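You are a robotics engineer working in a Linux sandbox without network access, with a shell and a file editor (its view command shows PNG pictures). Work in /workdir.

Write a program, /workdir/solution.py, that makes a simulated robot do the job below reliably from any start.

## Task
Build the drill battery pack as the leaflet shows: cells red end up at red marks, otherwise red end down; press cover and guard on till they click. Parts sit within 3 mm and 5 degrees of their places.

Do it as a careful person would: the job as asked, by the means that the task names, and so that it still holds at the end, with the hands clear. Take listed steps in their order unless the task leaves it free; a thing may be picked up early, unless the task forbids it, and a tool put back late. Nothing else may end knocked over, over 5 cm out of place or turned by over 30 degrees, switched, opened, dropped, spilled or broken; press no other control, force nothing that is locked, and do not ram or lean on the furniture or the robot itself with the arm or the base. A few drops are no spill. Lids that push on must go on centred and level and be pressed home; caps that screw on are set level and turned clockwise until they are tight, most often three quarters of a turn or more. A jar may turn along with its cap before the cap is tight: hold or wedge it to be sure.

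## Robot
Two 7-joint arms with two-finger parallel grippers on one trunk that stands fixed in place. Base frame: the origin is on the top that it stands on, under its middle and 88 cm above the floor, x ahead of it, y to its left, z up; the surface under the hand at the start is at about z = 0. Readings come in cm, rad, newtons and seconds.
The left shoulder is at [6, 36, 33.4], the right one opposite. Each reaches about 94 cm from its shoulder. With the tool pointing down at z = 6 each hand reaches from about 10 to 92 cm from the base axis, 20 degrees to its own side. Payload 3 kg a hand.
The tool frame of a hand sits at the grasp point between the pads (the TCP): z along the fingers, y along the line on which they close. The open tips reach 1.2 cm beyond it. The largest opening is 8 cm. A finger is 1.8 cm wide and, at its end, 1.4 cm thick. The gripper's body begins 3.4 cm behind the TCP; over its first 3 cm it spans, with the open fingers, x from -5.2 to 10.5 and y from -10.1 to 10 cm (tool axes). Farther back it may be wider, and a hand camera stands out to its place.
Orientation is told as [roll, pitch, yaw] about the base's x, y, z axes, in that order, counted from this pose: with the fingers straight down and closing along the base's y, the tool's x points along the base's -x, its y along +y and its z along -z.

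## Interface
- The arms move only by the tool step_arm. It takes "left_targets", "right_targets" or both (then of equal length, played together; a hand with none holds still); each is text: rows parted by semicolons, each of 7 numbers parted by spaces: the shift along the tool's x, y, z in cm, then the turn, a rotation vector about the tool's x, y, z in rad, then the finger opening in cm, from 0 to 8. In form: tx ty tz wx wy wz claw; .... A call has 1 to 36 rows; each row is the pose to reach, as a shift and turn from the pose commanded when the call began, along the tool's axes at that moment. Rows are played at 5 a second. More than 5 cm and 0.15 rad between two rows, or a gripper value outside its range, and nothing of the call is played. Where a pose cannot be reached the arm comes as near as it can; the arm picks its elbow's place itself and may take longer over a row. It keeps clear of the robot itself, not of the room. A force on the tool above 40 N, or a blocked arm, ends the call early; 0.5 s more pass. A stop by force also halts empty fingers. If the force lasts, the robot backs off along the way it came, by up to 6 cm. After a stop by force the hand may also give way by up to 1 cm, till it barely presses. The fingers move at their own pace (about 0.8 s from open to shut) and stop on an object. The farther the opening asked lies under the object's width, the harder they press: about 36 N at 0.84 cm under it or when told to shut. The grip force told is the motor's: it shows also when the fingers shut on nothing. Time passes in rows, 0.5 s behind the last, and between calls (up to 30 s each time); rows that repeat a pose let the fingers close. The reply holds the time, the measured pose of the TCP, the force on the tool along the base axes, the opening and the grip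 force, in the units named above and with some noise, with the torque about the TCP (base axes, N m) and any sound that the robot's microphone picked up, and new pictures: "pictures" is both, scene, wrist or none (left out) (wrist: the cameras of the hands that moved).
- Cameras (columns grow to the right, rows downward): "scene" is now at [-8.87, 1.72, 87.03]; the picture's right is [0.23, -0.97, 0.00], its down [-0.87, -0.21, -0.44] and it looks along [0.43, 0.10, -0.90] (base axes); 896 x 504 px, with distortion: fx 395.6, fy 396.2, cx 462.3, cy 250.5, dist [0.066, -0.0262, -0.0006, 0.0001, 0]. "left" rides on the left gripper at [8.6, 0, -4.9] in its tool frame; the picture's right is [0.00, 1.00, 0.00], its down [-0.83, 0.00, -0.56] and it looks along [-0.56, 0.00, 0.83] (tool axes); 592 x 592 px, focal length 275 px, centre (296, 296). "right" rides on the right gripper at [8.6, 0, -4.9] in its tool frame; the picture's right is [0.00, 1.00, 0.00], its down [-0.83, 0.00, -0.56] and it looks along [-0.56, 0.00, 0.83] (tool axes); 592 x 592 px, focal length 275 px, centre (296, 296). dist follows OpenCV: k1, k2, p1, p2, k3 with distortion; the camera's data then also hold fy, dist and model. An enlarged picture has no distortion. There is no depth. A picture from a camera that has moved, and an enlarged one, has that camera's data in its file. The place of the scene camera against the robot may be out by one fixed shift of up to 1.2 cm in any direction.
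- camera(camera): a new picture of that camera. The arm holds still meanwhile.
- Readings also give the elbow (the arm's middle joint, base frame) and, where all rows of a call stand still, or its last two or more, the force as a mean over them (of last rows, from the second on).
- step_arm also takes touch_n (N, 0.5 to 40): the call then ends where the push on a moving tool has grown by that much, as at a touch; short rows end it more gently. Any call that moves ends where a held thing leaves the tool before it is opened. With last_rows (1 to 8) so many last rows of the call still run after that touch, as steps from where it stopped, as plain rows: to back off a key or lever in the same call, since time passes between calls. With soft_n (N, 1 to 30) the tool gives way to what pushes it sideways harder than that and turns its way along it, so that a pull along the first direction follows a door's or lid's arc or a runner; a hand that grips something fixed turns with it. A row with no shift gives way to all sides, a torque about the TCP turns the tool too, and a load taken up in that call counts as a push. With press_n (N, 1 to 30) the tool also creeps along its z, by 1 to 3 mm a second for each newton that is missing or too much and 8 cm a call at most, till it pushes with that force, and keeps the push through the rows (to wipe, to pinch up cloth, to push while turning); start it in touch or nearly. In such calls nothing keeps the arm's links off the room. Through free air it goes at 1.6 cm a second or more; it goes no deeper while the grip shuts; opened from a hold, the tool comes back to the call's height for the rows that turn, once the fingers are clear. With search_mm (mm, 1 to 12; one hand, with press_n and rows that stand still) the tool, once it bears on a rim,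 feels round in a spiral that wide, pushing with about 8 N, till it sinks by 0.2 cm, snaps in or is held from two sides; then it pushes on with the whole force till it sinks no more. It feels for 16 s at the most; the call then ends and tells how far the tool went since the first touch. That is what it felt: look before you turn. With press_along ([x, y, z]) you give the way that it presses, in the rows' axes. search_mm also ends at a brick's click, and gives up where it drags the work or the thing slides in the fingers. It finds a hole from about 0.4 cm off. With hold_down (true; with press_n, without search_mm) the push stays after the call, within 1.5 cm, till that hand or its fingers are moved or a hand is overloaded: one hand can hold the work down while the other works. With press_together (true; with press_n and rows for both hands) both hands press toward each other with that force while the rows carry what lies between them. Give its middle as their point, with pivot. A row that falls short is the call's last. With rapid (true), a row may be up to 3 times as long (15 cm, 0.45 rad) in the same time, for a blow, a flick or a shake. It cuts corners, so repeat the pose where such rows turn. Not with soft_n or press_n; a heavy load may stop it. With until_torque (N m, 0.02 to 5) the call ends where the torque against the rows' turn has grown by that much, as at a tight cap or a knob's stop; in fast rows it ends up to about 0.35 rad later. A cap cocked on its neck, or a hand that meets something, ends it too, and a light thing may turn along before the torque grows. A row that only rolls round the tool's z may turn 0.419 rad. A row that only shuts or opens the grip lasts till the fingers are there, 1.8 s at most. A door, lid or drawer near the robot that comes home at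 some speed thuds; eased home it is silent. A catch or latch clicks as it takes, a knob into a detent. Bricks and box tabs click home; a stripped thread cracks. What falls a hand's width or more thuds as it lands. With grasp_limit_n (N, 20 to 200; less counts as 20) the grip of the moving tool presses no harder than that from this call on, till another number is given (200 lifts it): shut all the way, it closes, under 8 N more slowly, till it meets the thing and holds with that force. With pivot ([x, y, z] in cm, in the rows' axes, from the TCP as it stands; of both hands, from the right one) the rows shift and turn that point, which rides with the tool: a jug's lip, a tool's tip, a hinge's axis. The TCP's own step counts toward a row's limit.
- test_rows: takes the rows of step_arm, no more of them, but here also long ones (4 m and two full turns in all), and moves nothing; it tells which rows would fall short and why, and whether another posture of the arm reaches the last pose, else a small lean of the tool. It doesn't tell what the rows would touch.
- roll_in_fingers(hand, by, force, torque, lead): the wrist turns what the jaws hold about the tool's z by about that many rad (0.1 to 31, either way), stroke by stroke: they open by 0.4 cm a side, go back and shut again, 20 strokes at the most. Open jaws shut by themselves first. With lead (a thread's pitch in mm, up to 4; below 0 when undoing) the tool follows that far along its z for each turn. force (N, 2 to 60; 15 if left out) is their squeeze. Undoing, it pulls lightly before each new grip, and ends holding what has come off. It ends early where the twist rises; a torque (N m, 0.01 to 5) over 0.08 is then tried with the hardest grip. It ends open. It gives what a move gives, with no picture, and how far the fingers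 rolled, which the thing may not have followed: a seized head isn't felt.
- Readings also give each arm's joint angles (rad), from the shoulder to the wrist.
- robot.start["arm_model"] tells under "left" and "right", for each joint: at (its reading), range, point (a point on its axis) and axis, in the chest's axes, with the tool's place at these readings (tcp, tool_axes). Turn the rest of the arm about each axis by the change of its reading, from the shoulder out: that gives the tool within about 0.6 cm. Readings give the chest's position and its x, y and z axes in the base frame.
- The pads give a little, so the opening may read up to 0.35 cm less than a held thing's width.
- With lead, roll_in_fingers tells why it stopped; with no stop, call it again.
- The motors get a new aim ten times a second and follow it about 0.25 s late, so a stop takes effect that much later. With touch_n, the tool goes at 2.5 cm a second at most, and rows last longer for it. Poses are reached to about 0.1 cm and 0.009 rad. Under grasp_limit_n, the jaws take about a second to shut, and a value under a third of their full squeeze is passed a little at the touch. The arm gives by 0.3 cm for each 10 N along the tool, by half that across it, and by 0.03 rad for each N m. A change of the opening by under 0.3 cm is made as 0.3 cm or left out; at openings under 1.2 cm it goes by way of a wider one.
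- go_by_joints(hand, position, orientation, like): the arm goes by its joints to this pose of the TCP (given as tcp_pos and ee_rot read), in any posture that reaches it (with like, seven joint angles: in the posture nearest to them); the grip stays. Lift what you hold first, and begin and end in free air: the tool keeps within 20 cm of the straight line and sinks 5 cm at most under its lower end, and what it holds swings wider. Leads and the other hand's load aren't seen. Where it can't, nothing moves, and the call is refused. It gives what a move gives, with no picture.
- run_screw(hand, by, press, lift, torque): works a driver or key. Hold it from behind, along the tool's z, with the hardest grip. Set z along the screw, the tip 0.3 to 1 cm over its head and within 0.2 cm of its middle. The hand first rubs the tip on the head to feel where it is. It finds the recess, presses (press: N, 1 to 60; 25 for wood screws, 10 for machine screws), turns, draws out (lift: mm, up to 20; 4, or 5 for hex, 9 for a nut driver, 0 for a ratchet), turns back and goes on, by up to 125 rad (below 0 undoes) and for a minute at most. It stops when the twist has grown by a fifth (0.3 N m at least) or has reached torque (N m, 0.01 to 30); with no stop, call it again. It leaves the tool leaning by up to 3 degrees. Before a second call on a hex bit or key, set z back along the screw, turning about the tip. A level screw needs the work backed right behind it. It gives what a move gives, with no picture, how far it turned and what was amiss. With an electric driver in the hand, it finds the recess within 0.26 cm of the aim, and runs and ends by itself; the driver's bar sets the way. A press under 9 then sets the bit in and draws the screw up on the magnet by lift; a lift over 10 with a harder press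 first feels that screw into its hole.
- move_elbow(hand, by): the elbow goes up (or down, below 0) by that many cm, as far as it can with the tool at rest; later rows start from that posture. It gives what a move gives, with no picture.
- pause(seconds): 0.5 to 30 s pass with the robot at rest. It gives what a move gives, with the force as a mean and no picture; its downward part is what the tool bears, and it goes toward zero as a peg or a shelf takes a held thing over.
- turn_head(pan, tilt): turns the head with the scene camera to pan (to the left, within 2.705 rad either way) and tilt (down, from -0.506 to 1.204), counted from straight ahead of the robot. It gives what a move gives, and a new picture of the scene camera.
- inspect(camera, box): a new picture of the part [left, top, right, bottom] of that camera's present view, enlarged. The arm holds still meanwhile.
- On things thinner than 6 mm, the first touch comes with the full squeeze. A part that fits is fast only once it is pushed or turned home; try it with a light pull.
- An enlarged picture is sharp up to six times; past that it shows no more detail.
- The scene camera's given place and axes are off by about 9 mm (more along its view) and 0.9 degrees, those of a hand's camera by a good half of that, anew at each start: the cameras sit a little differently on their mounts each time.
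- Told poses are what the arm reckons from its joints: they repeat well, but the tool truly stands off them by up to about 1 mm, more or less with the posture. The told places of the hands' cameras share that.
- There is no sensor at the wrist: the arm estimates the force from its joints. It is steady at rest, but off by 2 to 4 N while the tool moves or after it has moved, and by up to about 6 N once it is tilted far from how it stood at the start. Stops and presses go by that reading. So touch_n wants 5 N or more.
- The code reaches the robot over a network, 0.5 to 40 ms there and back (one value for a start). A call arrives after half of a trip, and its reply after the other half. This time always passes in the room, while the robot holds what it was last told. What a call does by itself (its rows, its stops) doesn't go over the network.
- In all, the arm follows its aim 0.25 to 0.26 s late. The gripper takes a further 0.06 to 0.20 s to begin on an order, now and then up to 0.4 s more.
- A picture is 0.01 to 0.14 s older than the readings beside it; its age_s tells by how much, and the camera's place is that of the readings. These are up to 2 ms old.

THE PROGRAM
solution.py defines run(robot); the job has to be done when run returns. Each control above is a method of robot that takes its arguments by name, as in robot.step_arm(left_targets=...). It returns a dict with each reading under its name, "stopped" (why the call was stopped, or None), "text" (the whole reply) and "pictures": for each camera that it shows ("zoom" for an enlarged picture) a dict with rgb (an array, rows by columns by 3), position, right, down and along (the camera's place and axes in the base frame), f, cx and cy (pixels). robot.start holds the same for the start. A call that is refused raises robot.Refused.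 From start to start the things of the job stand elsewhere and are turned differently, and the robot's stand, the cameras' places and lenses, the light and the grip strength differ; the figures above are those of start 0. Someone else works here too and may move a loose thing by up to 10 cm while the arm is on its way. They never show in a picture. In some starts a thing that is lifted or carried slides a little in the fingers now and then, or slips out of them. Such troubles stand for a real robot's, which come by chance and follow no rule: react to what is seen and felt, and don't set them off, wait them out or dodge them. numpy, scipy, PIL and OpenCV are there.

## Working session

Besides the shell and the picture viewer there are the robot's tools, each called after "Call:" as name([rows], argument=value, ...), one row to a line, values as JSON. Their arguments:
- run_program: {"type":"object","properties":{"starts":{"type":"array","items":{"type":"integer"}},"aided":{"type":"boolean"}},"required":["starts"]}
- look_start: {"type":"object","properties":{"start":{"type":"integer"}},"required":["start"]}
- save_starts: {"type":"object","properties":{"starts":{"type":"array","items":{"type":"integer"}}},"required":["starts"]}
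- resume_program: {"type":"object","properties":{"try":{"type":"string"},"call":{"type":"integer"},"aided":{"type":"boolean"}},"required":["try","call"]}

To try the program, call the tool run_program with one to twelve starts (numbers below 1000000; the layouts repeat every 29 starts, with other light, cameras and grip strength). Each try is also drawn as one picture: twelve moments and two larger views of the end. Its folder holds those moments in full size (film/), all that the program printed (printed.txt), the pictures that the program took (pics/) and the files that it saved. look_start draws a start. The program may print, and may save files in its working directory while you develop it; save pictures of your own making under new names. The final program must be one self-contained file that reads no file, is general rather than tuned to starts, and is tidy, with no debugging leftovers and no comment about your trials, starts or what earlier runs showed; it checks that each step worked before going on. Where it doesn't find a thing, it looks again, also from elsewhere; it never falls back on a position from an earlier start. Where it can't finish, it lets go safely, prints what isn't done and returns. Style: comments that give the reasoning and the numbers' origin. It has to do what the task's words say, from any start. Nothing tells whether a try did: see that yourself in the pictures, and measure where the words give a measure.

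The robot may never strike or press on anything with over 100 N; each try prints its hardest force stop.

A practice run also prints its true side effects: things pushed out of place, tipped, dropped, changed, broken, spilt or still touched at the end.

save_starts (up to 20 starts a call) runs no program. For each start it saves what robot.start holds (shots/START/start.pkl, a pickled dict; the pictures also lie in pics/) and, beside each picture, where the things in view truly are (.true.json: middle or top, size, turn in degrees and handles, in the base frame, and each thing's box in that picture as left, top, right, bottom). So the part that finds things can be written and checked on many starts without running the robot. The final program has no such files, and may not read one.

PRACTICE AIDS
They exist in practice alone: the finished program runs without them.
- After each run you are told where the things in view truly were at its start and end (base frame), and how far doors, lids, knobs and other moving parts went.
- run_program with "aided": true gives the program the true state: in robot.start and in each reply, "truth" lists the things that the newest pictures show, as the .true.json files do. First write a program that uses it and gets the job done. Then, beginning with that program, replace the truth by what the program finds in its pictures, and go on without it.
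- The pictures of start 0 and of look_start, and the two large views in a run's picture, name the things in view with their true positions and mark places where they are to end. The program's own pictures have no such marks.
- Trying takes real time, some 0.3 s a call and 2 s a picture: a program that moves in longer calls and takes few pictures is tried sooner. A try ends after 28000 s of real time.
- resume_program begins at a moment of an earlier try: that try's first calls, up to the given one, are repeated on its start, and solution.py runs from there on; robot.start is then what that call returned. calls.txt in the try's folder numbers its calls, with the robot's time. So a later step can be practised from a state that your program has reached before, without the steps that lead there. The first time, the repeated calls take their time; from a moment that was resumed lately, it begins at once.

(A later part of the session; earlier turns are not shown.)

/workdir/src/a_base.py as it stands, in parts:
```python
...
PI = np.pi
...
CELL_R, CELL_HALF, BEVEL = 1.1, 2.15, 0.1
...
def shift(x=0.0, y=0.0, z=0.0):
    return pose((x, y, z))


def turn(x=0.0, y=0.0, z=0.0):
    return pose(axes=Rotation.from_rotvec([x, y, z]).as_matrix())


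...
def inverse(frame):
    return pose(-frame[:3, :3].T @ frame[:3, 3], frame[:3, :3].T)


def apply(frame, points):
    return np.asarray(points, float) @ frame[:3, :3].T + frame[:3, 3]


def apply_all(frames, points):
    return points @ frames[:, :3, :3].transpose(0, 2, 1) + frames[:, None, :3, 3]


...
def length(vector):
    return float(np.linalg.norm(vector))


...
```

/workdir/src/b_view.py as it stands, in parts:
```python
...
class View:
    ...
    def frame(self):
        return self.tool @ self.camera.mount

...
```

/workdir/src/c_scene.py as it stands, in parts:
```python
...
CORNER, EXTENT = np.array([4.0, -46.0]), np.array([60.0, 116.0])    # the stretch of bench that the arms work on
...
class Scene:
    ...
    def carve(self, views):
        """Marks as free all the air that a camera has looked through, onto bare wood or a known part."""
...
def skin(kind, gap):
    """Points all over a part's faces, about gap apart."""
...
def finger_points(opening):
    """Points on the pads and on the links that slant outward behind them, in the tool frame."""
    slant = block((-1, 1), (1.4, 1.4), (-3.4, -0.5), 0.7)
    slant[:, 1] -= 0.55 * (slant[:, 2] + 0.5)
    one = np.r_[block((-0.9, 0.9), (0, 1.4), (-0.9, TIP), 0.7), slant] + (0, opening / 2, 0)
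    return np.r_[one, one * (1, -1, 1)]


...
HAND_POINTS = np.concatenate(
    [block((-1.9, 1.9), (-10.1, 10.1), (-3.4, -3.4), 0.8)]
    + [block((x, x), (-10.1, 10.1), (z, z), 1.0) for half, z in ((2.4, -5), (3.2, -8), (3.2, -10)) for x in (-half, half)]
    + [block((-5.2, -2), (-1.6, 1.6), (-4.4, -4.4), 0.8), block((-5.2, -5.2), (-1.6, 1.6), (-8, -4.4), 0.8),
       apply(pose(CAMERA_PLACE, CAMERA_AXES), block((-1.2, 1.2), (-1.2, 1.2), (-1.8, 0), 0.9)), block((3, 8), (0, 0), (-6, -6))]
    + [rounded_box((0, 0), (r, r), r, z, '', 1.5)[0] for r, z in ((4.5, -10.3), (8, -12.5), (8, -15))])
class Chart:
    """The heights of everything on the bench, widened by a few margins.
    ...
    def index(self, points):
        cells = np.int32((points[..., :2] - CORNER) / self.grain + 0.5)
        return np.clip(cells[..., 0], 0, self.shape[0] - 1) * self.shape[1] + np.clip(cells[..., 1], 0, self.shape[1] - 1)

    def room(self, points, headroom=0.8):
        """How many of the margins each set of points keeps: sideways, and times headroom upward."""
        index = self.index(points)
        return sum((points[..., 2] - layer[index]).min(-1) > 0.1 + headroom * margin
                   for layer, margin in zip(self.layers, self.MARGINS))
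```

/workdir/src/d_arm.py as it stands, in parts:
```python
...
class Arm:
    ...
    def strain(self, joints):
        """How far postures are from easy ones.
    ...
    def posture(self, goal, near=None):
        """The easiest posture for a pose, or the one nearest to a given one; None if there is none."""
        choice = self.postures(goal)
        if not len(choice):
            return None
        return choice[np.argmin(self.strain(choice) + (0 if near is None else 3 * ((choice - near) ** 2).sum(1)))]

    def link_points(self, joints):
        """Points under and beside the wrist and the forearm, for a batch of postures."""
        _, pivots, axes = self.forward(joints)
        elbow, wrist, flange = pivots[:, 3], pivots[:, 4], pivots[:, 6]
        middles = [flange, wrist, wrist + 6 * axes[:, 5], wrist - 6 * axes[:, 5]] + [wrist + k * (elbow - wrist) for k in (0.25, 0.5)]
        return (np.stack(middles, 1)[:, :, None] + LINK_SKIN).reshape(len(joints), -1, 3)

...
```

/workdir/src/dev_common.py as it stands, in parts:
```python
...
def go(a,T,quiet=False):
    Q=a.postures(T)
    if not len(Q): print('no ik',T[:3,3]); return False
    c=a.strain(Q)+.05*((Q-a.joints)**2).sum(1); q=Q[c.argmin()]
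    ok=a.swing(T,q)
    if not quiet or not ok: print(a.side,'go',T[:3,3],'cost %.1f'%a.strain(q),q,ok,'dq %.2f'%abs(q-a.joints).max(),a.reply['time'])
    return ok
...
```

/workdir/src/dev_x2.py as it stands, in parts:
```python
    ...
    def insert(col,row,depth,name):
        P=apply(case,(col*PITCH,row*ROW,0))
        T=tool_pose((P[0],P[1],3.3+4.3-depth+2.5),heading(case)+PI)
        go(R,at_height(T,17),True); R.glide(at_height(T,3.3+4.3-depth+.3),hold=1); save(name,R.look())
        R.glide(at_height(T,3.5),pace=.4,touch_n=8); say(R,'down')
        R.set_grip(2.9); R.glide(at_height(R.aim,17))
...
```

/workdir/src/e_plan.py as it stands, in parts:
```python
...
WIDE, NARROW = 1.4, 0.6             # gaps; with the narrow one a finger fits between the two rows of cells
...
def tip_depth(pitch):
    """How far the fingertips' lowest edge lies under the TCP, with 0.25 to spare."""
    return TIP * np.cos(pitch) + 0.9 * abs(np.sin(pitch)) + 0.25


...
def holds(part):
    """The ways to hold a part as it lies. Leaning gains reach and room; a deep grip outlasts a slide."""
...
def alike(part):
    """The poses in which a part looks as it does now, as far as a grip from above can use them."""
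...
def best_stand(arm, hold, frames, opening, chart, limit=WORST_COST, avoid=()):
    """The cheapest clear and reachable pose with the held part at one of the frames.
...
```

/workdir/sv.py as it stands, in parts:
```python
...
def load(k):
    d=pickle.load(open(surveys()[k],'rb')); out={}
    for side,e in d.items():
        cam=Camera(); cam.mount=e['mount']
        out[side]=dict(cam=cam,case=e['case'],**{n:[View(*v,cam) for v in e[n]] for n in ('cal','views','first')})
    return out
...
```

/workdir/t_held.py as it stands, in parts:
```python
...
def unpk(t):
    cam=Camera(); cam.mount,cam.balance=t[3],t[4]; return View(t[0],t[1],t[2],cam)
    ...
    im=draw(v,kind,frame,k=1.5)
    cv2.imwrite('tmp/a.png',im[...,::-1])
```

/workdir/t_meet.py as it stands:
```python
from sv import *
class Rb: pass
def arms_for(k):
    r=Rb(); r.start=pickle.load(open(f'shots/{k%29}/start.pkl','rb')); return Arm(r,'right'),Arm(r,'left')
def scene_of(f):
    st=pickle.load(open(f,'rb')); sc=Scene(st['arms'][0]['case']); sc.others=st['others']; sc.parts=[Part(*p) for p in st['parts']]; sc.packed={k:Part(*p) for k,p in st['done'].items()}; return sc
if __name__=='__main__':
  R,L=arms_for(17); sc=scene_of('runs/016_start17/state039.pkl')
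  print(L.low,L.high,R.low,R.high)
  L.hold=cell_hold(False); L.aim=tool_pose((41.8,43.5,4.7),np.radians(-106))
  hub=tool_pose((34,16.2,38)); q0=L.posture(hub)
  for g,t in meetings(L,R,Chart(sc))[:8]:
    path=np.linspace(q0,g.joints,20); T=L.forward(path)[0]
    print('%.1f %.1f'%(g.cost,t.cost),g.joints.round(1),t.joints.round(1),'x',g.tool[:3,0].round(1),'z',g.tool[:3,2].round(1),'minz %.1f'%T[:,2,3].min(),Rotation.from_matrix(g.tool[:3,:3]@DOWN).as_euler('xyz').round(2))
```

Call:
run_program(starts=[2,0])

```text
start 2: the program ran to its end; ended at 474 s after 281 calls; force stops 0; side effects: none; picture: runs/020_start2/film.png
truly, at the start (base frame, cm): pack cell middle [28.9, 45.4, 3.1], turned -98.0 degrees; pack cell middle [32.3, 39.6, 3.1], turned 90.0 degrees; pack cell middle [32.3, 34.4, 3.1], turned -90.0 degrees; pack cell middle [32.3, 29.2, 3.1], turned -90.0 degrees; pack cell middle [32.3, 24.0, 3.1], turned 90.0 degrees; pack cell middle [47.0, 45.9, 1.1], turned 90.0 degrees; pack cell middle [42.6, 37.9, 3.1], turned -40.0 degrees; pack cell middle [38.5, 34.4, 3.1], turned 90.0 degrees; pack cell middle [38.5, 29.2, 3.1], turned 90.0 degrees; pack cell middle [46.0, 14.9, 1.1], turned 89.0 degrees; link plate middle [22.2, -9.1, 3.2], turned -164.0 degrees; pack cover middle [37.4, -9.2, 4.5], turned -90.0 degrees; contact guard middle [23.9, 41.4, 1.7], turned 108.0 degrees; tire inflator plug middle [69.7, 15.0, 20.0], turned -90.0 degrees; tire inflator air chuck middle [54.0, 2.0, 14.3], turned -90.0 degrees; ball pressurizer cap middle [65.0, 37.0, 22.8], turned 90.0 degrees
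truly, at the end (base frame, cm): pack cell middle [25.8, 10.3, 3.5], turned -21.0 degrees; pack cell middle [25.8, 15.6, 3.5], turned 121.0 degrees; pack cell middle [29.9, 10.3, 3.5], turned -89.0 degrees; pack cell middle [29.9, 15.6, 3.5], turned -178.0 degrees; pack cell middle [29.9, 18.3, 3.5], turned 57.0 degrees; pack cell middle [25.7, 12.9, 3.5], turned 101.0 degrees; pack cell middle [25.6, 18.3, 3.5], turned -101.0 degrees; pack cell middle [29.9, 7.7, 3.5], turned 106.0 degrees; pack cell middle [29.9, 13.0, 3.5], turned 104.0 degrees; pack cell middle [46.0, 14.9, 1.1], turned 89.0 degrees; link plate middle [22.2, -9.1, 3.2], turned -164.0 degrees; pack cover middle [37.4, -9.2, 4.5], turned -90.0 degrees; contact guard middle [23.9, 41.4, 1.7], turned 108.0 degrees; arbor press lever middle [59.9, -37.3, 35.0], turned to -0.0 degrees (shut 0.0, open 110.0); hydraulic press ram middle [57.0, 72.0, 26.8], slid to 0.0 (shut 0.0, open 7.0); bench vise moving jaw middle [34.0, -73.4, 8.7], slid to 0.0 (shut -4.0, open 5.9)
truly, parts that move: hydraulic press ram slides from 0 (shut) to 70 (open) mm: 0 at the start, 0 to 0 on the way, 0 at the end; tire inflator pressure dial turns from 0 (shut) to 120 (open) degrees: 0 at the start, 0 to 0 on the way, 0 at the end; arbor press lever turns from 0 (shut) to 110 (open) degrees: -0 at the start, -0 to -0 on the way, -0 at the end; tire inflator start button slides from 0 (shut) to 4 (open) mm: -0 at the start, -0 to -0 on the way, -0 at the end; bench vise moving jaw slides from -40 (shut) to 59 (open) mm: 0 at the start, 0 to 0 on the way, 0 at the end
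Trouble: the cell does not stay put in the right hand.
Trouble: no hand can take the cell.
Trouble: no hand can take the cell.
Trouble: no hand can take the cell.
Trouble: no hand can take the cell.
Trouble: no hand can take the cell.
Trouble: no hand can take the cell.
Not done: [(2, -1), 'plate', 'cover', 'guard']

start 0: the program ran to its end; ended at 635 s after 363 calls; force stops 0; side effects: none; picture: runs/020_start0/film.png
truly, at the start (base frame, cm): pack cell middle [31.5, 50.6, 1.1], turned 177.0 degrees; pack cell middle [32.3, 39.6, 3.1], turned 90.0 degrees; pack cell middle [32.3, 34.4, 3.1], turned -90.0 degrees; pack cell middle [32.3, 29.2, 3.1], turned -90.0 degrees; pack cell middle [32.3, 24.0, 3.1], turned 90.0 degrees; pack cell middle [38.5, 44.8, 3.1], turned -90.0 degrees; pack cell middle [47.0, 39.3, 1.1], turned 91.0 degrees; pack cell middle [38.5, 34.4, 3.1], turned 90.0 degrees; pack cell middle [38.5, 29.2, 3.1], turned 90.0 degrees; pack cell middle [42.7, 17.4, 3.1], turned 23.0 degrees; link plate middle [18.1, -5.4, 3.0], turned -19.0 degrees; pack cover middle [39.8, -9.2, 4.5], turned -94.0 degrees; contact guard middle [41.7, 4.6, 1.7], turned 141.0 degrees; tire inflator air chuck middle [54.0, 2.0, 14.3], turned -90.0 degrees; tire inflator plug middle [69.7, 15.0, 20.0], turned -90.0 degrees; tire inflator middle [53.8, 10.0, 8.2], turned -90.0 degrees
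truly, at the end (base frame, cm): pack cell middle [25.8, 7.8, 3.4], turned -52.0 degrees; link plate middle [27.8, 13.1, 7.8], turned -90.0 degrees; pack cover middle [27.9, 13.1, 5.7], turned -90.0 degrees; contact guard middle [27.9, 10.5, 10.1], turned 90.0 degrees; arbor press lever middle [59.9, -37.3, 35.0], turned to -0.0 degrees (shut 0.0, open 110.0); hydraulic press ram middle [57.0, 72.0, 26.8], slid to 0.0 (shut 0.0, open 7.0); bench vise moving jaw middle [34.0, -73.4, 8.7], slid to 0.0 (shut -4.0, open 5.9)
truly, parts that move: tire inflator start button slides from 0 (shut) to 4 (open) mm: -0 at the start, -0 to -0 on the way, -0 at the end; hydraulic press ram slides from 0 (shut) to 70 (open) mm: 0 at the start, 0 to 0 on the way, 0 at the end; tire inflator pressure dial turns from 0 (shut) to 120 (open) degrees: 0 at the start, 0 to 0 on the way, 0 at the end; arbor press lever turns from 0 (shut) to 110 (open) degrees: -0 at the start, -0 to -0 on the way, -0 at the end; measuring drawer slides from 0 (shut) to 352 (open) mm: 0 at the start, 0 to 0 on the way, 0 at the end; bench vise moving jaw slides from -40 (shut) to 59 (open) mm: 0 at the start, 0 to 0 on the way, 0 at the end
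Trouble: no hand can take the cell.
Trouble: no hand can take the cell.
Trouble: no hand can take the cell.
Trouble: no hand can take the cell.
Trouble: no hand can take the cell.
The pack is built.
```

```bash
cd /workdir && grep -v '^  #' runs/020_start2/log.txt | cut -c1-260
```

```text
 cal left [27.85  12.989  3.323] -1.5734402909197127 [ 0.021  0.526 -0.629 -0.009 -0.008  0.001]
 cal right [27.818 12.977  3.243] -1.5711724416740709 [-0.469 -1.122 -0.15  -0.007  0.002  0.005]
 found True [('co', 37.4, -9.2, 1.0), ('pl', 22.2, -9.1, 1.0), ('gu', 23.9, 41.4, 1.0), ('ce', 28.9, 45.4, 1.0), ('ce', 47.0, 45.9, -0.0), ('ce', 42.6, 37.9, 1.0), ('ce', 32.3, 24.0, -1.0), ('ce', 38.5, 29.2, -1.0), ('ce', 38.5, 34.4, -1.0), ('ce', 32.3, 29.2,
STEP (-2, 1) after call 40 cpu 12
 route cell [32.3   23.981  3.05 ] [ 0. -0. -1.] r c0.1 tilt0.00 yaw33 -> r c0.4 tilt0.00 yaw-0
  refit 0.68 [-0.057 -0.034  0.006] [ 0.001 -0.001  0.002]
  held 0.91 (1) [-0.02  -0.006  0.045] [-0.001 -0.011 -0.   ]
  lowered 0.04 [ 0.017 -0.023 -0.042 -0.001  0.001 -0.002]
STEP (-1, 1) after call 53 cpu 13
 route cell [32.309 29.168  3.015] [ 0. -0.  1.] r c0.1 tilt0.00 yaw-0 -> r c0.2 tilt0.00 yaw90
  refit 0.94 [-0.045  0.019  0.008] [ 0.001 -0.001 -0.005]
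  held 1.00 (1) [ 0.043 -0.014  0.031] [ 0.004 -0.008  0.   ]
  lowered 0.04 [ 0.039 -0.017 -0.036 -0.001 -0.001 -0.004]
STEP (0, 1) after call 66 cpu 14
 route cell [38.516 29.181  3.05 ] [ 0.  0. -1.] r c0.1 tilt0.00 yaw-105 -> r c0.2 tilt0.00 yaw-90
  refit 0.93 [-0.001  0.077  0.004] [-0.001 -0.002 -0.005]
  held 0.99 (1) [ 0.039 -0.011  0.037] [ 0.001 -0.009  0.   ]
  lowered 0.04 [ 0.046 -0.007 -0.04  -0.     0.002 -0.004]
STEP (1, 1) after call 79 cpu 14
 route cell [32.319 34.376  3.   ] [ 0. -0.  1.] r c0.3 tilt0.00 yaw-91 -> r c0.2 tilt0.00 yaw-90
  refit 0.93 [-0.041  0.053  0.003] [-0.001  0.001  0.009]
  held 1.00 (1) [ 0.068 -0.006 -0.036] [-0.001 -0.002  0.   ]
  lowered 0.03 [ 0.025  0.026 -0.033 -0.001 -0.004  0.   ]
STEP (2, 1) after call 92 cpu 15
 route cell [38.514 34.374  3.05 ] [-0. -0. -1.] r c0.3 tilt0.00 yaw-105 -> r c1.1 tilt0.00 yaw-90
  refit 0.89 [-0.003  0.088  0.003] [-0.    -0.002  0.01 ]
  held 0.99 (1) [ 0.029 -0.007  0.089] [-0.001 -0.007  0.   ]
  lowered 0.04 [ 0.045  0.005 -0.038 -0.001  0.003 -0.003]
STEP (-2, -1) after call 105 cpu 16
 route cell [42.644 37.871  3.011] [0. 0. 1.] r c0.4 tilt0.45 yaw-118 -> r c0.8 tilt0.45 yaw180
  refit 0.91 [-0.017  0.051  0.008] [ 0.001  0.001 -0.005]
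  go_by_joints REFUSED it found no way there; nothing moved right [25.7 18.3 16. ] [-0.    0.45  3.14] [ 1.4  0.3 -0.1  2.2 -0.7  0.7 -1.3]
  held 0.95 (1) [ 0.101 -0.002 -0.028] [-0.003 -0.004 -0.002]
  lowered 0.14 [ 0.067  0.018 -0.128  0.005  0.    -0.001]
STEP (-1, -1) after call 120 cpu 17
 route cell [32.308 39.602  3.05 ] [-0. -0. -1.] r c0.2 tilt0.20 yaw74 -> r c1.9 tilt0.20 yaw-90
  go_by_joints REFUSED it found no way there; nothing moved right [32.3 39.6 16. ] [ 0.  -0.2  1.3] [ 1.3  0.9 -0.   1.2  0.1  0.9 -0.1]
  go_by_joints REFUSED it found no way there; nothing moved right [32.3 39.6 22. ] [ 0.  -0.2  1.3] [ 1.3  0.8 -0.   1.2  0.1  1.  -0.1]
  refit 0.89 [-0.056 -0.12   0.01 ] [ 0.001 -0.002 -0.006]
  held 0.82 (1) [-0.523  0.007  0.565] [ 0.002  0.106 -0.001]
  held 0.80 (1) [ 0.575 -0.029 -0.541] [ 0.005 -0.101 -0.001]
  held 0.84 (1) [-0.581  0.028  0.55 ] [-0.002  0.102  0.001]
 TROUBLE the cell does not stay put in the right hand
  held 0.81 (1) [ 0.023  0.008 -0.003] [ 0.004  0.006 -0.001]
  lowered -0.16 [ 0.066  0.008  0.148  0.002 -0.    -0.002]
STEP (-1, -1) after call 143 cpu 18
 route cell [37.69  10.009  2.889] [ 0. -0. -1.] r c0.1 tilt0.00 yaw30 -> r c1.5 tilt0.00 yaw90
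  refit 0.74 [-0.195 -0.254  0.016] [0.    0.001 0.009]
  held 0.99 (1) [ 0.165 -0.009 -0.146] [-0.    -0.001 -0.   ]
  lowered 1.87 [ 0.065  0.009 -1.873 -0.002 -0.005 -0.002]
  pushed None part z 0.19 [-0.11, 0.03, 0.11]
STEP (0, -1) after call 158 cpu 19
 route cell [47.017 45.86   1.08 ] [ 1.    0.01 -0.  ] l c0.9 tilt0.20 yaw0 -> r c1.5 tilt0.00 yaw90
  refit 0.73 [ 0.101 -0.012 -0.002] [ 0.004 -0.011  0.001]
  held 0.94 (1) [-0.075 -0.048 -0.158] [0.001 0.006 0.005]
  held 0.88 (1) [-0.004 -0.009  0.084] [ 0.002  0.001 -0.   ]
  lowered 1.88 [ 0.032 -0.034 -1.883  0.002  0.001  0.001]
  pushed None part z 0.20 [-0.09, 0.06, -0.01]
STEP (1, -1) after call 185 cpu 22
 route cell [28.946 45.383  3.019] [-0.  0.  1.] l c1.3 tilt0.65 yaw-29 -> r c1.5 tilt0.00 yaw90
  refit 0.90 [0.061 0.059 0.008] [0.002 0.    0.003]
  held 0.94 (1) [0.144 0.041 0.231] [-0.003  0.012 -0.001]
  held 0.99 (1) [-0.002 -0.007  0.137] [-0.001  0.    -0.   ]
  lowered 0.04 [ 0.05   0.014 -0.04  -0.003 -0.004 -0.004]
STEP (2, -1) after call 210 cpu 25
 TROUBLE no hand can take the cell
  cells [0.0, 0.94, 0.95, 0.0, 0.95, 0.0, 0.0, 0.94, 0.0, 0.94, 0.95, 0.0, 0.93, 0.0, 0.0, 0.94, 0.0, 0.0, 0.95, 0.0] 0
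 found True [('co', 37.4, -9.2, 1.0), ('pl', 22.2, -9.1, 1.0), ('gu', 24.0, 41.4, 1.0), ('ce', 46.0, 14.9, -0.0)]
STEP (2, -1) after call 224 cpu 28
 TROUBLE no hand can take the cell
  cells [0.0, 0.94, 0.95, 0.0, 0.94, 0.0, 0.0, 0.94, 0.0, 0.94, 0.95, 0.0, 0.9, 0.0, 0.0, 0.94, 0.0, 0.0, 0.95, 0.0] 0
 found True [('co', 37.4, -9.2, 1.0), ('pl', 22.2, -9.1, 1.0), ('gu', 24.0, 41.3, 1.0), ('ce', 46.0, 14.9, -0.0)]
STEP (2, -1) after call 237 cpu 32
 TROUBLE no hand can take the cell
  cells [0.0, 0.94, 0.95, 0.0, 0.95, 0.0, 0.0, 0.94, 0.0, 0.94, 0.95, 0.0, 0.95, 0.0, 0.0, 0.94, 0.0, 0.0, 0.95, 0.0] 0
 found True [('co', 37.4, -9.2, 1.0), ('pl', 22.2, -9.1, 1.0), ('gu', 24.0, 41.4, 1.0), ('ce', 46.0, 14.9, -0.0)]
STEP (2, -1) after call 250 cpu 35
 TROUBLE no hand can take the cell
  cells [0.0, 0.94, 0.95, 0.0, 0.95, 0.0, 0.0, 0.94, 0.0, 0.94, 0.95, 0.0, 0.94, 0.0, 0.0, 0.94, 0.0, 0.0, 0.95, 0.0] 0
 found True [('co', 37.4, -9.2, 1.0), ('pl', 22.2, -9.1, 1.0), ('gu', 24.0, 41.3, 1.0), ('ce', 46.0, 14.9, 0.0)]
STEP (2, -1) after call 263 cpu 39
 TROUBLE no hand can take the cell
  cells [0.0, 0.94, 0.95, 0.0, 0.95, 0.0, 0.0, 0.94, 0.0, 0.94, 0.95, 0.0, 0.94, 0.0, 0.0, 0.94, 0.01, 0.0, 0.95, 0.0] 0
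 found True [('co', 37.4, -9.2, 1.0), ('pl', 22.2, -9.1, 1.0), ('gu', 24.0, 41.4, 1.0), ('ce', 46.0, 14.9, 0.0)]
STEP (2, -1) after call 276 cpu 42
 TROUBLE no hand can take the cell
END cpu 43
```

```bash
cd /workdir && grep -v '^  #' runs/020_start0/log.txt | cut -c1-260; ls runs/020_start0 runs/020_start2
```

```text
 cal left [27.821 12.993  3.361] -1.5684753513595076 [ 0.192 -0.135 -0.599  0.008 -0.     0.001]
 cal right [27.805 13.007  3.315] -1.56949111968212 [-0.052  0.063  0.33  -0.003 -0.007  0.001]
 found True [('co', 39.8, -9.2, 1.0), ('pl', 18.3, -5.5, 1.0), ('gu', 41.7, 4.6, 1.0), ('ce', 38.5, 44.8, 1.0), ('ce', 31.5, 50.6, 0.0), ('ce', 47.0, 39.3, -0.0), ('ce', 32.3, 39.6, -1.0), ('ce', 32.3, 29.2, 1.0), ('ce', 32.3, 34.4, 1.0), ('ce', 42.7, 17.4, 1.
STEP (-2, 1) after call 40 cpu 12
 route cell [32.299 23.933  3.05 ] [ 0.  0. -1.] r c0.1 tilt0.00 yaw44 -> r c0.4 tilt0.00 yaw0
  refit 0.66 [0.023 0.065 0.001] [ 0.     0.    -0.003]
  held 0.90 (1) [ 0.08  -0.001 -0.044] [-0.003 -0.008 -0.   ]
  lowered 0.06 [ 0.01  -0.035 -0.06   0.001  0.001 -0.001]
STEP (-1, 1) after call 53 cpu 13
 route cell [32.309 29.186  3.09 ] [0. 0. 1.] r c0.1 tilt0.00 yaw31 -> r c0.2 tilt0.00 yaw90
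  refit 0.89 [-0.006  0.01   0.006] [ 0.    -0.001 -0.   ]
  held 0.98 (1) [ 0.113  0.    -0.006] [-0.005 -0.001 -0.   ]
  lowered 0.06 [ 0.005  0.005 -0.062  0.    -0.003  0.001]
STEP (0, 1) after call 66 cpu 14
 route cell [38.504 29.196  3.05 ] [ 0.  0. -1.] r c0.1 tilt0.00 yaw92 -> r c0.1 tilt0.00 yaw90
  refit 0.97 [0.003 0.063 0.003] [0.001 0.    0.003]
  held 1.00 (1) [ 0.134 -0.002 -0.088] [-0.002 -0.004 -0.   ]
  lowered 0.07 [ 0.041 -0.02  -0.074 -0.002 -0.004 -0.002]
STEP (1, 1) after call 79 cpu 14
 route cell [32.297 34.395  3.078] [0. 0. 1.] r c0.1 tilt0.00 yaw90 -> r c0.1 tilt0.00 yaw90
  go_by_joints REFUSED it found no way there; nothing moved right [32.3 34.4 16. ] [0.   0.   1.57] [ 1.2  0.8 -0.   1.3  0.   1.1 -0.4]
  refit 0.92 [-0.005 -0.011  0.001] [0.001 0.    0.009]
  go_by_joints REFUSED it found no way there; nothing moved right [29.9 10.4 16. ] [-0.   -0.    1.57] [ 1.1  0.2 -0.   2.3  0.   0.6 -0.5]
  held 0.98 (1) [ 0.038 -0.007 -0.064] [ 0.001 -0.002  0.   ]
  lowered 1.82 [ 0.006  0.025 -1.819 -0.001 -0.004 -0.002]
  pushed None part z 0.21 [0.15, -0.03, -0.1]
STEP (2, 1) after call 95 cpu 15
 route cell [38.47  34.398  3.05 ] [ 0.  0. -1.] r c0.3 tilt0.00 yaw91 -> r c0.9 tilt0.00 yaw90
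  refit 0.94 [0.037 0.009 0.003] [ 0.001 -0.    -0.009]
  held 0.97 (1) [ 0.119 -0.005 -0.054] [ 0.    -0.006 -0.   ]
  lowered 1.80 [ 0.099 -0.042 -1.799  0.     0.004  0.001]
  pushed None part z 0.20 [0.12, 0.04, -0.24]
STEP (-2, -1) after call 109 cpu 16
 route cell [42.717 17.389  3.072] [-0.  0.  1.] r c1.7 tilt0.20 yaw0 -> r c0.2 tilt0.20 yaw0
  refit 0.98 [-0.011 -0.015  0.017] [-0.    0.   -0.01]
  held 0.94 (1) [ 0.026  0.002 -0.032] [-0.002 -0.001  0.   ]
  lowered 0.05 [-0.018 -0.025 -0.044 -0.001  0.     0.003]
STEP (-1, -1) after call 123 cpu 17
 route cell [32.259 39.574  3.05 ] [-0. -0. -1.] r c0.1 tilt0.20 yaw58 -> r c1.9 tilt0.20 yaw-90
  go_by_joints REFUSED it found no way there; nothing moved right [32.3 39.6 16. ] [ 0.   -0.2   1.02] [ 1.2  0.9  0.   1.2 -0.1  0.9  0.3]
  go_by_joints REFUSED it found no way there; nothing moved right [32.3 39.6 22. ] [ 0.   -0.2   1.02] [ 1.2  0.8  0.   1.2 -0.1  1.   0.3]
  refit 0.89 [0.057 0.003 0.002] [0.001 0.    0.   ]
  held 0.89 (1) [ 0.077  0.001 -0.066] [-0.006  0.007  0.001]
  lowered 0.04 [-0.005  0.01  -0.04  -0.    -0.001  0.005]
STEP (0, -1) after call 138 cpu 18
 route cell [38.495 44.817  3.071] [-0. -0.  1.] l c0.6 tilt0.25 yaw-90 -> l c2.8 tilt0.25 yaw-90
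  refit 0.79 [ 0.045 -0.041  0.01 ] [-0.     0.    -0.001]
  held 0.87 (1) [ 0.125  0.023 -0.113] [-0.003 -0.005 -0.001]
  lowered 1.88 [ 0.457  0.021 -1.829  0.001 -0.002  0.001]
  pushed None part z 0.28 [0.0, 0.01, 0.06]
STEP (1, -1) after call 154 cpu 20
 route cell [47.02  39.289  1.122] [ 1.    0.02 -0.  ] l c0.7 tilt0.00 yaw1 -> r c0.0 tilt0.00 yaw-0
  refit 0.70 [ 0.14  -0.022 -0.004] [-0.008  0.015 -0.001]
  held 0.99 (1) [-0.066 -0.046  0.177] [-0.    -0.004  0.005]
  go_by_joints REFUSED it found no way there; nothing moved right [36.3  5.6 16. ] [-0. -0. -0.] [ 0.9  0.2  0.   2.3 -0.   0.6  1. ]
  go_by_joints REFUSED it found no way there; nothing moved right [36.3  5.6 22. ] [-0. -0. -0.] [ 0.8  0.1  0.2  2.3 -0.   0.8  1. ]
  held 0.79 (1) [-0.063 -0.01   0.118] [0.001 0.007 0.   ]
  lowered 0.08 [-0.026  0.036 -0.082 -0.001 -0.002  0.002]
 route cell [36.287  5.663  3.133] [-0. -0.  1.] l c0.1 tilt0.00 yaw-30 -> r c1.7 tilt0.00 yaw-90
  refit 0.73 [0.067 0.03  0.009] [ 0. -0.  0.]
  held 0.99 (1) [0.1   0.023 0.246] [ 0.002  0.01  -0.   ]
  held 0.92 (1) [-0.009  0.002  0.106] [-0.002 -0.     0.   ]
  lowered 0.05 [ 0.107  0.04  -0.05  -0.004 -0.002 -0.001]
STEP (2, -1) after call 207 cpu 23
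 TROUBLE no hand can take the cell
  cells [0.0, 0.94, 0.82, 0.0, 0.95, 0.0, 0.0, 0.94, 0.0, 0.94, 0.71, 0.0, 0.95, 0.0, 0.0, 0.94, 0.0, 0.0, 0.72, 0.0] 0
 found True [('co', 39.9, -9.2, 1.0), ('pl', 18.3, -5.4, 1.0), ('gu', 41.7, 4.6, 1.0), ('ce', 31.5, 50.6, 0.0)]
STEP (2, -1) after call 221 cpu 26
 TROUBLE no hand can take the cell
  cells [0.0, 0.94, 0.77, 0.0, 0.95, 0.0, 0.0, 0.94, 0.0, 0.94, 0.71, 0.0, 0.93, 0.0, 0.0, 0.94, 0.0, 0.0, 0.69, 0.0] 0
 found True [('co', 39.9, -9.2, 1.0), ('pl', 18.4, -5.4, 1.0), ('gu', 41.8, 4.6, 1.0), ('ce', 31.5, 50.6, 0.0)]
STEP (2, -1) after call 234 cpu 29
 TROUBLE no hand can take the cell
  cells [0.0, 0.94, 0.81, 0.0, 0.95, 0.0, 0.0, 0.94, 0.0, 0.94, 0.7, 0.0, 0.95, 0.0, 0.0, 0.94, 0.0, 0.0, 0.72, 0.0] 0
 found True [('co', 39.9, -9.2, 1.0), ('pl', 18.4, -5.4, 1.0), ('gu', 41.8, 4.6, 1.0), ('ce', 31.5, 50.6, 0.0)]
STEP (2, -1) after call 247 cpu 32
 TROUBLE no hand can take the cell
  cells [0.0, 0.94, 0.7, 0.0, 0.92, 0.0, 0.0, 0.94, 0.0, 0.94, 0.65, 0.0, 0.89, 0.0, 0.0, 0.94, 0.0, 0.0, 0.63, 0.0] 0
 found True [('co', 39.9, -9.2, 1.0), ('pl', 18.4, -5.4, 1.0), ('gu', 41.8, 4.6, 1.0), ('ce', 31.6, 50.6, 0.0)]
STEP (2, -1) after call 260 cpu 35
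 TROUBLE no hand can take the cell
  cells [0.0, 0.94, 0.7, 0.0, 0.91, 0.0, 0.0, 0.94, 0.0, 0.94, 0.62, 0.0, 0.88, 0.0, 0.0, 0.94, 0.0, 0.0, 0.64, 0.0] 0
 found True [('co', 39.9, -9.2, 1.0), ('pl', 18.4, -5.4, 1.0), ('gu', 41.8, 4.6, 1.0), ('ce', 31.5, 50.6, 0.0)]
STEP (2, -1) after call 273 cpu 39
 route cell [31.533 50.615  1.108] [0.05 1.   0.  ] l c4.5 tilt0.20 yaw87 -> r c2.0 tilt0.00 yaw-90
  refit 0.91 [ 0.017 -0.022  0.146] [-0.008  0.001 -0.002]
  held 0.96 (1) [-0.161 -0.036  0.068] [ 0.001 -0.009  0.002]
  held 0.84 (1) [-0.098 -0.002  0.099] [-0.001 -0.     0.   ]
  lowered 0.06 [ 0.078  0.034 -0.057  0.001 -0.    -0.   ]
  cells [0.0, 0.94, 0.76, 0.0, 0.95, 0.0, 0.0, 0.94, 0.0, 0.94, 0.71, 0.0, 0.94, 0.0, 0.0, 0.94, 0.0, 0.94, 0.67, 0.0] 0
STEP plate after call 301 cpu 40
 route plate [18.363 -5.416  0.676] [-0.08  0.    1.  ] r c1.4 tilt0.08 yaw72 -> r c0.0 tilt0.00 yaw0
  refit 0.92 [0.012 0.114 0.014] [-0.013  0.001 -0.003]
  held 0.77 (1) [0.025 0.044 0.055] [-0.007 -0.025 -0.   ]
  lowered -0.06 [-0.073  0.01   0.054 -0.002 -0.006  0.001]
  confirm 0.87 [ 0.018  0.11  -0.059 -0.019  0.001 -0.002]
STEP cover after call 315 cpu 41
 route cover [39.864 -9.187  0.915] [ 0. -0.  1.] r c0.6 tilt0.00 yaw-4 -> r c0.6 tilt0.00 yaw0
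  refit 0.71 [ 0.018 -0.017 -0.011] [ 0.001 -0.001  0.   ]
  held 0.91 (1) [ 0.041 -0.005  0.041] [-0.001  0.    -0.   ]
  lowered 0.00 [-0.034 -0.016 -0.003 -0.003 -0.002  0.001]
  pushed None part z -1.08 [-0.36, 0.0, -0.24]
  pushed None part z -1.11 [-0.32, 0.04, -0.23]
  pushed None part z -1.21 [-0.4, 0.02, -0.24]
  pushed None part z -1.21 [-0.29, -0.03, -0.25]
  confirm 0.75 [-0.059  0.065 -0.109 -0.002  0.     0.001]
STEP guard after call 333 cpu 42
 route guard [41.762  4.589  0.936] [0. 0. 1.] r c6.9 tilt0.45 yaw141 -> r c1.0 tilt0.45 yaw-90
  refit 0.88 [-0.029  0.025  0.001] [-0.     0.    -0.003]
  held 0.83 (1) [-0.067  0.041  0.11 ] [ 0.001 -0.074 -0.   ]
  held 0.84 (8) [-0.032 -0.047  0.022] [ 0.    -0.003 -0.005]
  lowered 0.01 [-0.044 -0.04  -0.042 -0.001 -0.003  0.001]
  pushed None part z 6.03 [0.09, 0.06, -0.13]
  pushed None part z 6.02 [0.12, 0.06, -0.13]
  pushed None part z 6.04 [0.14, 0.08, -0.11]
  pushed None part z 6.01 [0.09, 0.09, -0.11]
  pushed None part z 5.87 [0.03, 0.06, -0.08]
  pushed None part z 5.88 [0.14, -0.02, -0.1]
  confirm 0.78 [-0.096  0.096 -0.007 -0.002 -0.003  0.001]
END cpu 45
runs/020_start0:
calls.txt
film
film.png
held311.pkl
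held325.pkl
held343.pkl
held345.pkl
log.txt
pics
printed.txt
solution.py
state040.pkl
state301.pkl
state315.pkl
state333.pkl
views040.pkl
views221.pkl
views234.pkl
views247.pkl
views260.pkl
views273.pkl

runs/020_start2:
calls.txt
film
film.png
log.txt
pics
printed.txt
solution.py
state040.pkl
views040.pkl
views224.pkl
views237.pkl
views250.pkl
views263.pkl
views276.pkl
```

```bash
cd /workdir && cat > t_why.py <<'E'
# t_why.py state.pkl x y [views.pkl...] : why no hand can take the part near x,y ; draws height map
from t_meet import *
from t_held import unpk
def load_scene(f, vs=()):
    st=pickle.load(open(f,'rb')); sc=scene_of(f); sc.hues=st['hues']
    sc.free=np.unpackbits(st['free'])[:sc.free.size].reshape(sc.free.shape).astype(bool)
    return sc
def hmap(sc,x,y,half=14,k=4,extra=None):
    i,j=((np.array([x,y])-CORNER)/sc.GRAIN).astype(int); n=int(half/sc.GRAIN)
    H=np.pad(sc.others,n)[i:i+2*n,j:j+2*n]
    im=cv2.applyColorMap(np.uint8(np.clip(H/20,0,1)*255),cv2.COLORMAP_JET)[:,:,::-1].copy(); im[H==0]=255
    im=cv2.resize(im,None,fx=k,fy=k,interpolation=cv2.INTER_NEAREST)
    def put(P,col):
        for p in P:
            u=((p[:2]-CORNER)/sc.GRAIN-(i-n,j-n)+.5)*k; cv2.circle(im,(int(u[1]),int(u[0])),1,col,-1)
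    for p in sc.parts: put(apply(p.frame,skin(p.kind,.3)),(0,0,0))
    if extra is not None: put(extra,(255,0,255))
    return im[::-1,::-1].copy()
def why(sc,part,arms):
    ch=Chart(sc)
    for hold in holds(part):
        for arm in arms:
            tools=np.reshape(alike(part),(-1,4,4))@inverse(hold.frame)
            f=ch.room(apply_all(tools,finger_points(hold.width+hold.gap)),0); h=ch.room(apply_all(tools,HAND_POINTS))
            k=np.argmax(np.minimum(f,h)); j=arm.posture(tools[k])
            s=best_stand(arm,hold,alike(part),hold.width+hold.gap,ch)
            if hold.gap==WIDE or s.arm: print(arm.side[0],'z',tools[k][:3,2].round(2),'gap',hold.gap,'fing',f[k],'hand',h[k],'strain',None if j is None else round(float(arm.strain(j[None])[0]),1),'link',None if j is None else ch.room(arm.link_points(j[None]))[0],'cost %.1f'%s.cost)
if __name__=='__main__':
    f=sys.argv[1]; x,y=map(float,sys.argv[2:4]); sc=load_scene(f); arms=arms_for(int(f.split('start')[1].split('/')[0]))
    part=min(sc.parts,key=lambda p:length(p.frame[:2,3]-(x,y)))
    if 'only' in sys.argv: sc.parts=[p for p in sc.parts if p.kind!='cell' or p is part]
    for v in sys.argv[4:]:
        if v.endswith('pkl'): sc.carve([unpk(e) for e in pickle.load(open(v,'rb'))])
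    why(sc,part,arms)
    cv2.imwrite('tmp/a.png',hmap(sc,x,y)[:,:,::-1])
E
cat t_held.py; python t_why.py runs/020_start2/state040.pkl 46 14.9 only runs/020_start2/views2*.pkl
```

```text
from sv import *
def unpk(t):
    cam=Camera(); cam.mount,cam.balance=t[3],t[4]; return View(t[0],t[1],t[2],cam)
def held(f):
    v,kind,frame=pickle.load(open(f,'rb')); return unpk(v),kind,frame
if __name__=='__main__':
    v,kind,frame=held(sys.argv[1])
    im=draw(v,kind,frame,k=1.5)
    cv2.imwrite('tmp/a.png',im[...,::-1])
r z [-0.  0. -1.] gap 1.4 fing 0 hand 0 strain 0.0 link 0 cost inf
l z [-0.  0. -1.] gap 1.4 fing 0 hand 0 strain 0.0 link 0 cost inf
r z [-0.  0. -1.] gap 1.4 fing 2 hand 0 strain 0.0 link 0 cost inf
l z [-0.  0. -1.] gap 1.4 fing 2 hand 0 strain 0.0 link 0 cost inf
r z [-0.2   0.01 -0.98] gap 1.4 fing 0 hand 0 strain 0.0 link 0 cost inf
l z [-0.2   0.01 -0.98] gap 1.4 fing 0 hand 0 strain 0.0 link 0 cost inf
r z [ 0.2  -0.01 -0.98] gap 1.4 fing 2 hand 0 strain 0.0 link 0 cost inf
l z [ 0.2  -0.01 -0.98] gap 1.4 fing 2 hand 0 strain 0.0 link 0 cost inf
r z [-0.41  0.01 -0.91] gap 1.4 fing 0 hand 0 strain 0.0 link 0 cost inf
l z [-0.41  0.01 -0.91] gap 1.4 fing 0 hand 0 strain 0.0 link 0 cost inf
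r z [ 0.41 -0.01 -0.91] gap 1.4 fing 2 hand 0 strain 0.1 link 2 cost inf
l z [ 0.41 -0.01 -0.91] gap 1.4 fing 2 hand 0 strain 1.1 link 0 cost inf
r z [-0.56  0.02 -0.83] gap 1.4 fing 0 hand 0 strain 0.0 link 0 cost inf
l z [-0.56  0.02 -0.83] gap 1.4 fing 0 hand 0 strain 0.0 link 0 cost inf
r z [ 0.56 -0.02 -0.83] gap 1.4 fing 2 hand 0 strain 0.7 link 5 cost inf
l z [ 0.56 -0.02 -0.83] gap 1.4 fing 2 hand 0 strain 1.0 link 4 cost inf
r z [-0.72  0.02 -0.7 ] gap 1.4 fing 0 hand 0 strain 0.4 link 0 cost inf
l z [-0.72  0.02 -0.7 ] gap 1.4 fing 0 hand 0 strain 0.0 link 0 cost inf
r z [ 0.72 -0.02 -0.7 ] gap 1.4 fing 2 hand 0 strain 1.6 link 3 cost inf
l z [ 0.72 -0.02 -0.7 ] gap 1.4 fing 2 hand 0 strain 1.0 link 3 cost inf
```

View /workdir/tmp/a.png

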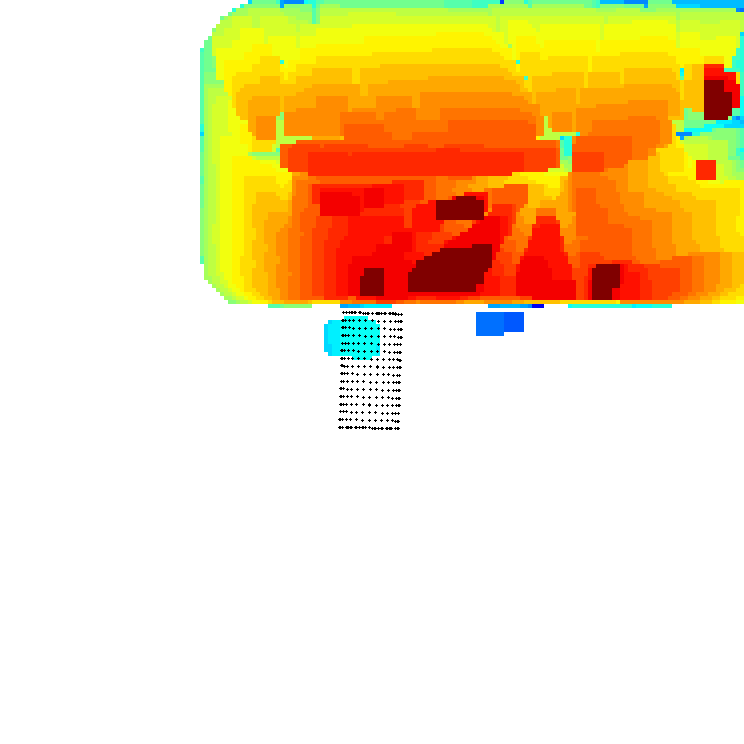

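```bash
cd /workdir && ls runs/020_start2/pics | head -40; ls runs/020_start2/film
```

```text
000_left.json
000_left.png
000_right.json
000_right.png
000_scene.json
000_scene.png
007_left.json
007_left.png
009_zoom.json
009_zoom.png
012_zoom.json
012_zoom.png
014_zoom.json
014_zoom.png
017_left.json
017_left.png
019_left.json
019_left.png
022_left.json
022_left.png
024_left.json
024_left.png
029_right.json
029_right.png
031_zoom.json
031_zoom.png
034_zoom.json
034_zoom.png
036_zoom.json
036_zoom.png
039_right.json
039_right.png
041_right.json
041_right.png
043_right.json
043_right.png
046_right.json
046_right.png
048_right.json
048_right.png
00_0s.png
01_26s.png
02_53s.png
03_78s.png
04_103s.png
05_131s.png
06_173s.png
07_217s.png
08_270s.png
09_319s.png
10_402s.png
11_474s.png
```

```bash
cd /workdir && python - <<'E'
import json,glob
for k in (2,26):
    seen=set()
    for f in glob.glob(f'shots/{k}/pics/*.true.json'):
        d=json.load(open(f))
        for t in (d if isinstance(d,list) else d.get('things',d)):
            s=json.dumps(t)
            if ('dial' in s or 'start button' in s or ('cell' in s and t.get('middle',[0,0,9])[2]<1.5)) and s[:70] not in seen: seen.add(s[:70]); print(k,s[:260])
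E
cat > tmp/m3.py <<'E'
import sys; sys.path.insert(0,'/workdir')
from t_why import *
sc=load_scene('runs/020_start2/state040.pkl'); part=min(sc.parts,key=lambda p:length(p.frame[:2,3]-(46,15)))
print(part.frame)
i,j=((np.array([47.3,15.8])-CORNER)/sc.GRAIN).astype(int); print(sc.others[i-8:i+12,j-10:j+12:2], CORNER+sc.GRAIN*np.array([i-8,j-10]))
sc.parts=[p for p in sc.parts if p.kind!='cell' or p is part]; ch=Chart(sc)
for pitch in (0.3,0.36,0.42,0.48):
  for grip in (2.2,1.9,1.6,1.3):
    for rise in (0,0.3):
      CELL_GRIP=grip
      for red in (False,True):
        fr=turn(y=-(PI/2-pitch))@shift(tip_depth(pitch)+rise-CELL_R,0,CELL_HALF-grip+tip_depth(PI/2-pitch))@turn(x=0 if red else PI)
        t=np.array(alike(part))@inverse(fr)
        if t[0,0,2]>0:
            P=apply_all(t,HAND_POINTS)[0]; gap=P[:,2]-ch.layers[0][ch.index(P)]; k=gap.argmin()
            print(pitch,grip,rise,ch.room(apply_all(t,finger_points(3.6)),0),ch.room(apply_all(t,HAND_POINTS)),gap[k].round(2),HAND_POINTS[k],P[k])
E
python tmp/m3.py
```

```text
[[-0.     0.03   1.    45.977]
 [ 0.     1.    -0.03  14.873]
 [-1.     0.    -0.     1.089]
 [ 0.     0.     0.     1.   ]]
[[ 0.    0.    0.    0.    0.    0.    0.    0.    0.    0.    0.  ]
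 [ 0.    0.    0.    0.    0.    0.    0.    0.    0.    0.    0.  ]
 [ 0.    0.    0.    0.    7.75  7.75  0.    0.    0.    0.    0.  ]
 [ 0.    0.    7.75  7.75  8.25  8.25  8.25  7.25  0.    0.    0.  ]
 [ 0.    7.25  7.75  7.75  8.25  8.25  8.25  7.25  0.    0.    0.  ]
 [ 0.    7.25  7.75  7.75  8.25  8.25  8.25  7.25  0.    0.    0.  ]
 [ 0.    7.25  7.75  8.25  8.25  8.25  8.25  7.25  0.    0.    0.  ]
 [ 0.    7.75  7.75  8.25  8.25  8.25  8.25  7.25  0.    0.    0.  ]
 [ 0.    7.75  7.75  8.25  8.25  8.25  8.25  7.25  0.    0.    0.  ]
 [ 0.    7.75  7.75  8.25  8.75  8.75  8.25  7.25  0.    0.    0.  ]
 [ 0.    7.75  7.75  8.25  8.75  8.75  8.25  7.25  0.    0.    0.  ]
 [ 0.    7.75  7.75  8.25  8.75  8.75  8.25  7.25  0.    0.    0.  ]
 [ 0.    0.    7.75  8.25  8.75  8.75  8.25  7.25  0.    0.    0.  ]
 [ 0.    0.    7.75  8.25  8.75  8.75  8.25  7.25  0.    0.    0.  ]
 [12.25 12.25 12.25  8.25  8.75  8.75  8.25  7.75  0.    0.    0.  ]
 [12.25 12.25 12.25  8.75  8.75  8.75  8.75  7.75  6.75  0.    0.  ]
 [14.75 15.25 15.75 16.25 16.25 16.25 16.25 16.25 12.75 13.25 13.75]
 [16.25 16.25 15.75 16.25 16.75 16.75 16.75 16.75 16.75 13.25 14.25]
 [17.75 17.75 17.75 17.75 17.75 17.25 17.75 17.75 17.75 17.25 15.75]
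 [33.   33.   33.   33.   33.   33.   33.   33.   33.   17.75 17.25]] [46.  14.3]
0.3 2.2 0 [2 0 0] [0 0 0] -8.86 [-5.2  0.8 -4.4] [48.255 15.605  7.391]
0.3 2.2 0.3 [2 2 2] [0 0 0] -8.56 [-5.2  0.8 -4.4] [48.255 15.605  7.691]
0.3 1.9 0 [2 0 0] [0 0 0] -4.86 [-5.2  0.  -4.4] [47.931 14.815  7.391]
0.3 1.9 0.3 [2 2 2] [0 0 0] -4.56 [-5.2  0.  -4.4] [47.932 14.815  7.691]
0.3 1.6 0 [0 0 0] [0 0 0] -1.36 [-5.2  0.8 -4.4] [47.655 15.623  7.391]
0.3 1.6 0.3 [1 0 1] [0 0 0] -1.06 [-5.2  0.8 -4.4] [47.656 15.623  7.691]
0.3 1.3 0 [0 0 0] [0 0 0] -1.36 [-5.2  0.8 -4.4] [47.356 15.632  7.392]
0.3 1.3 0.3 [0 0 0] [0 0 0] -1.06 [-5.2  0.8 -4.4] [47.356 15.632  7.692]
0.36 2.2 0 [2 0 0] [0 0 0] -1.18 [-3.6  0.8 -4.4] [46.357 15.662  7.066]
0.36 2.2 0.3 [2 2 2] [0 0 0] -0.88 [-3.6  0.8 -4.4] [46.357 15.662  7.366]
0.36 1.9 0 [2 0 0] [0 0 0] -1.12 [-5.2  0.8 -4.4] [47.554 15.626  7.629]
0.36 1.9 0.3 [2 2 2] [0 0 0] -0.82 [-5.2  0.8 -4.4] [47.554 15.626  7.929]
0.36 1.6 0 [0 0 0] [0 0 0] -1.12 [-5.2  0.8 -4.4] [47.254 15.635  7.629]
0.36 1.6 0.3 [2 0 1] [0 0 0] -0.82 [-5.2  0.8 -4.4] [47.254 15.635  7.929]
0.36 1.3 0 [0 0 0] [0 0 0] -0.62 [-5.2  0.8 -4.4] [46.954 15.644  7.629]
0.36 1.3 0.3 [0 0 0] [0 0 0] -0.32 [-5.2  0.8 -4.4] [46.954 15.644  7.929]
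0.42 2.2 0 [2 0 0] [0 0 0] -0.91 [-5.2  0.8 -4.4] [47.445 15.63   7.84 ]
0.42 2.2 0.3 [2 2 2] [0 0 0] -0.61 [-5.2  0.8 -4.4] [47.446 15.63   8.14 ]
0.42 1.9 0 [2 0 0] [0 0 0] -0.91 [-5.2  0.8 -4.4] [47.146 15.638  7.84 ]
0.42 1.9 0.3 [2 2 2] [0 0 0] -0.61 [-5.2  0.8 -4.4] [47.146 15.638  8.14 ]
0.42 1.6 0 [0 0 0] [0 0 0] -0.64 [10.605 -1.2   -5.713] [31.824 14.093  2.6  ]
0.42 1.6 0.3 [2 1 1] [0 0 0] -0.34 [10.605 -1.2   -5.713] [31.824 14.093  2.9  ]
0.42 1.3 0 [0 0 0] [0 0 0] -0.64 [10.605 -1.2   -5.713] [31.524 14.102  2.6  ]
0.42 1.3 0.3 [0 0 0] [0 0 0] -0.34 [10.605 -1.2   -5.713] [31.524 14.102  2.9  ]
0.48 2.2 0 [2 0 0] [0 0 0] -0.63 [10.098 -1.2   -4.969] [33.143 14.054  1.469]
0.48 2.2 0.3 [2 2 2] [0 0 0] -0.33 [10.098 -1.2   -4.969] [33.143 14.054  1.769]
0.48 1.9 0 [2 0 0] [0 0 0] -1.35 [10.605 -1.2   -5.713] [32.051 14.087  1.895]
0.48 1.9 0.3 [2 2 2] [0 0 0] -1.05 [10.605 -1.2   -5.713] [32.051 14.087  2.195]
0.48 1.6 0 [1 0 0] [0 0 0] -1.35 [10.605 -1.2   -5.713] [31.751 14.096  1.895]
0.48 1.6 0.3 [2 1 2] [0 0 0] -1.05 [10.605 -1.2   -5.713] [31.751 14.096  2.195]
0.48 1.3 0 [0 0 0] [0 0 0] -1.35 [10.605 -1.2   -5.713] [31.451 14.105  1.895]
0.48 1.3 0.3 [0 0 0] [0 0 0] -1.05 [10.605 -1.2   -5.713] [31.451 14.105  2.195]
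```

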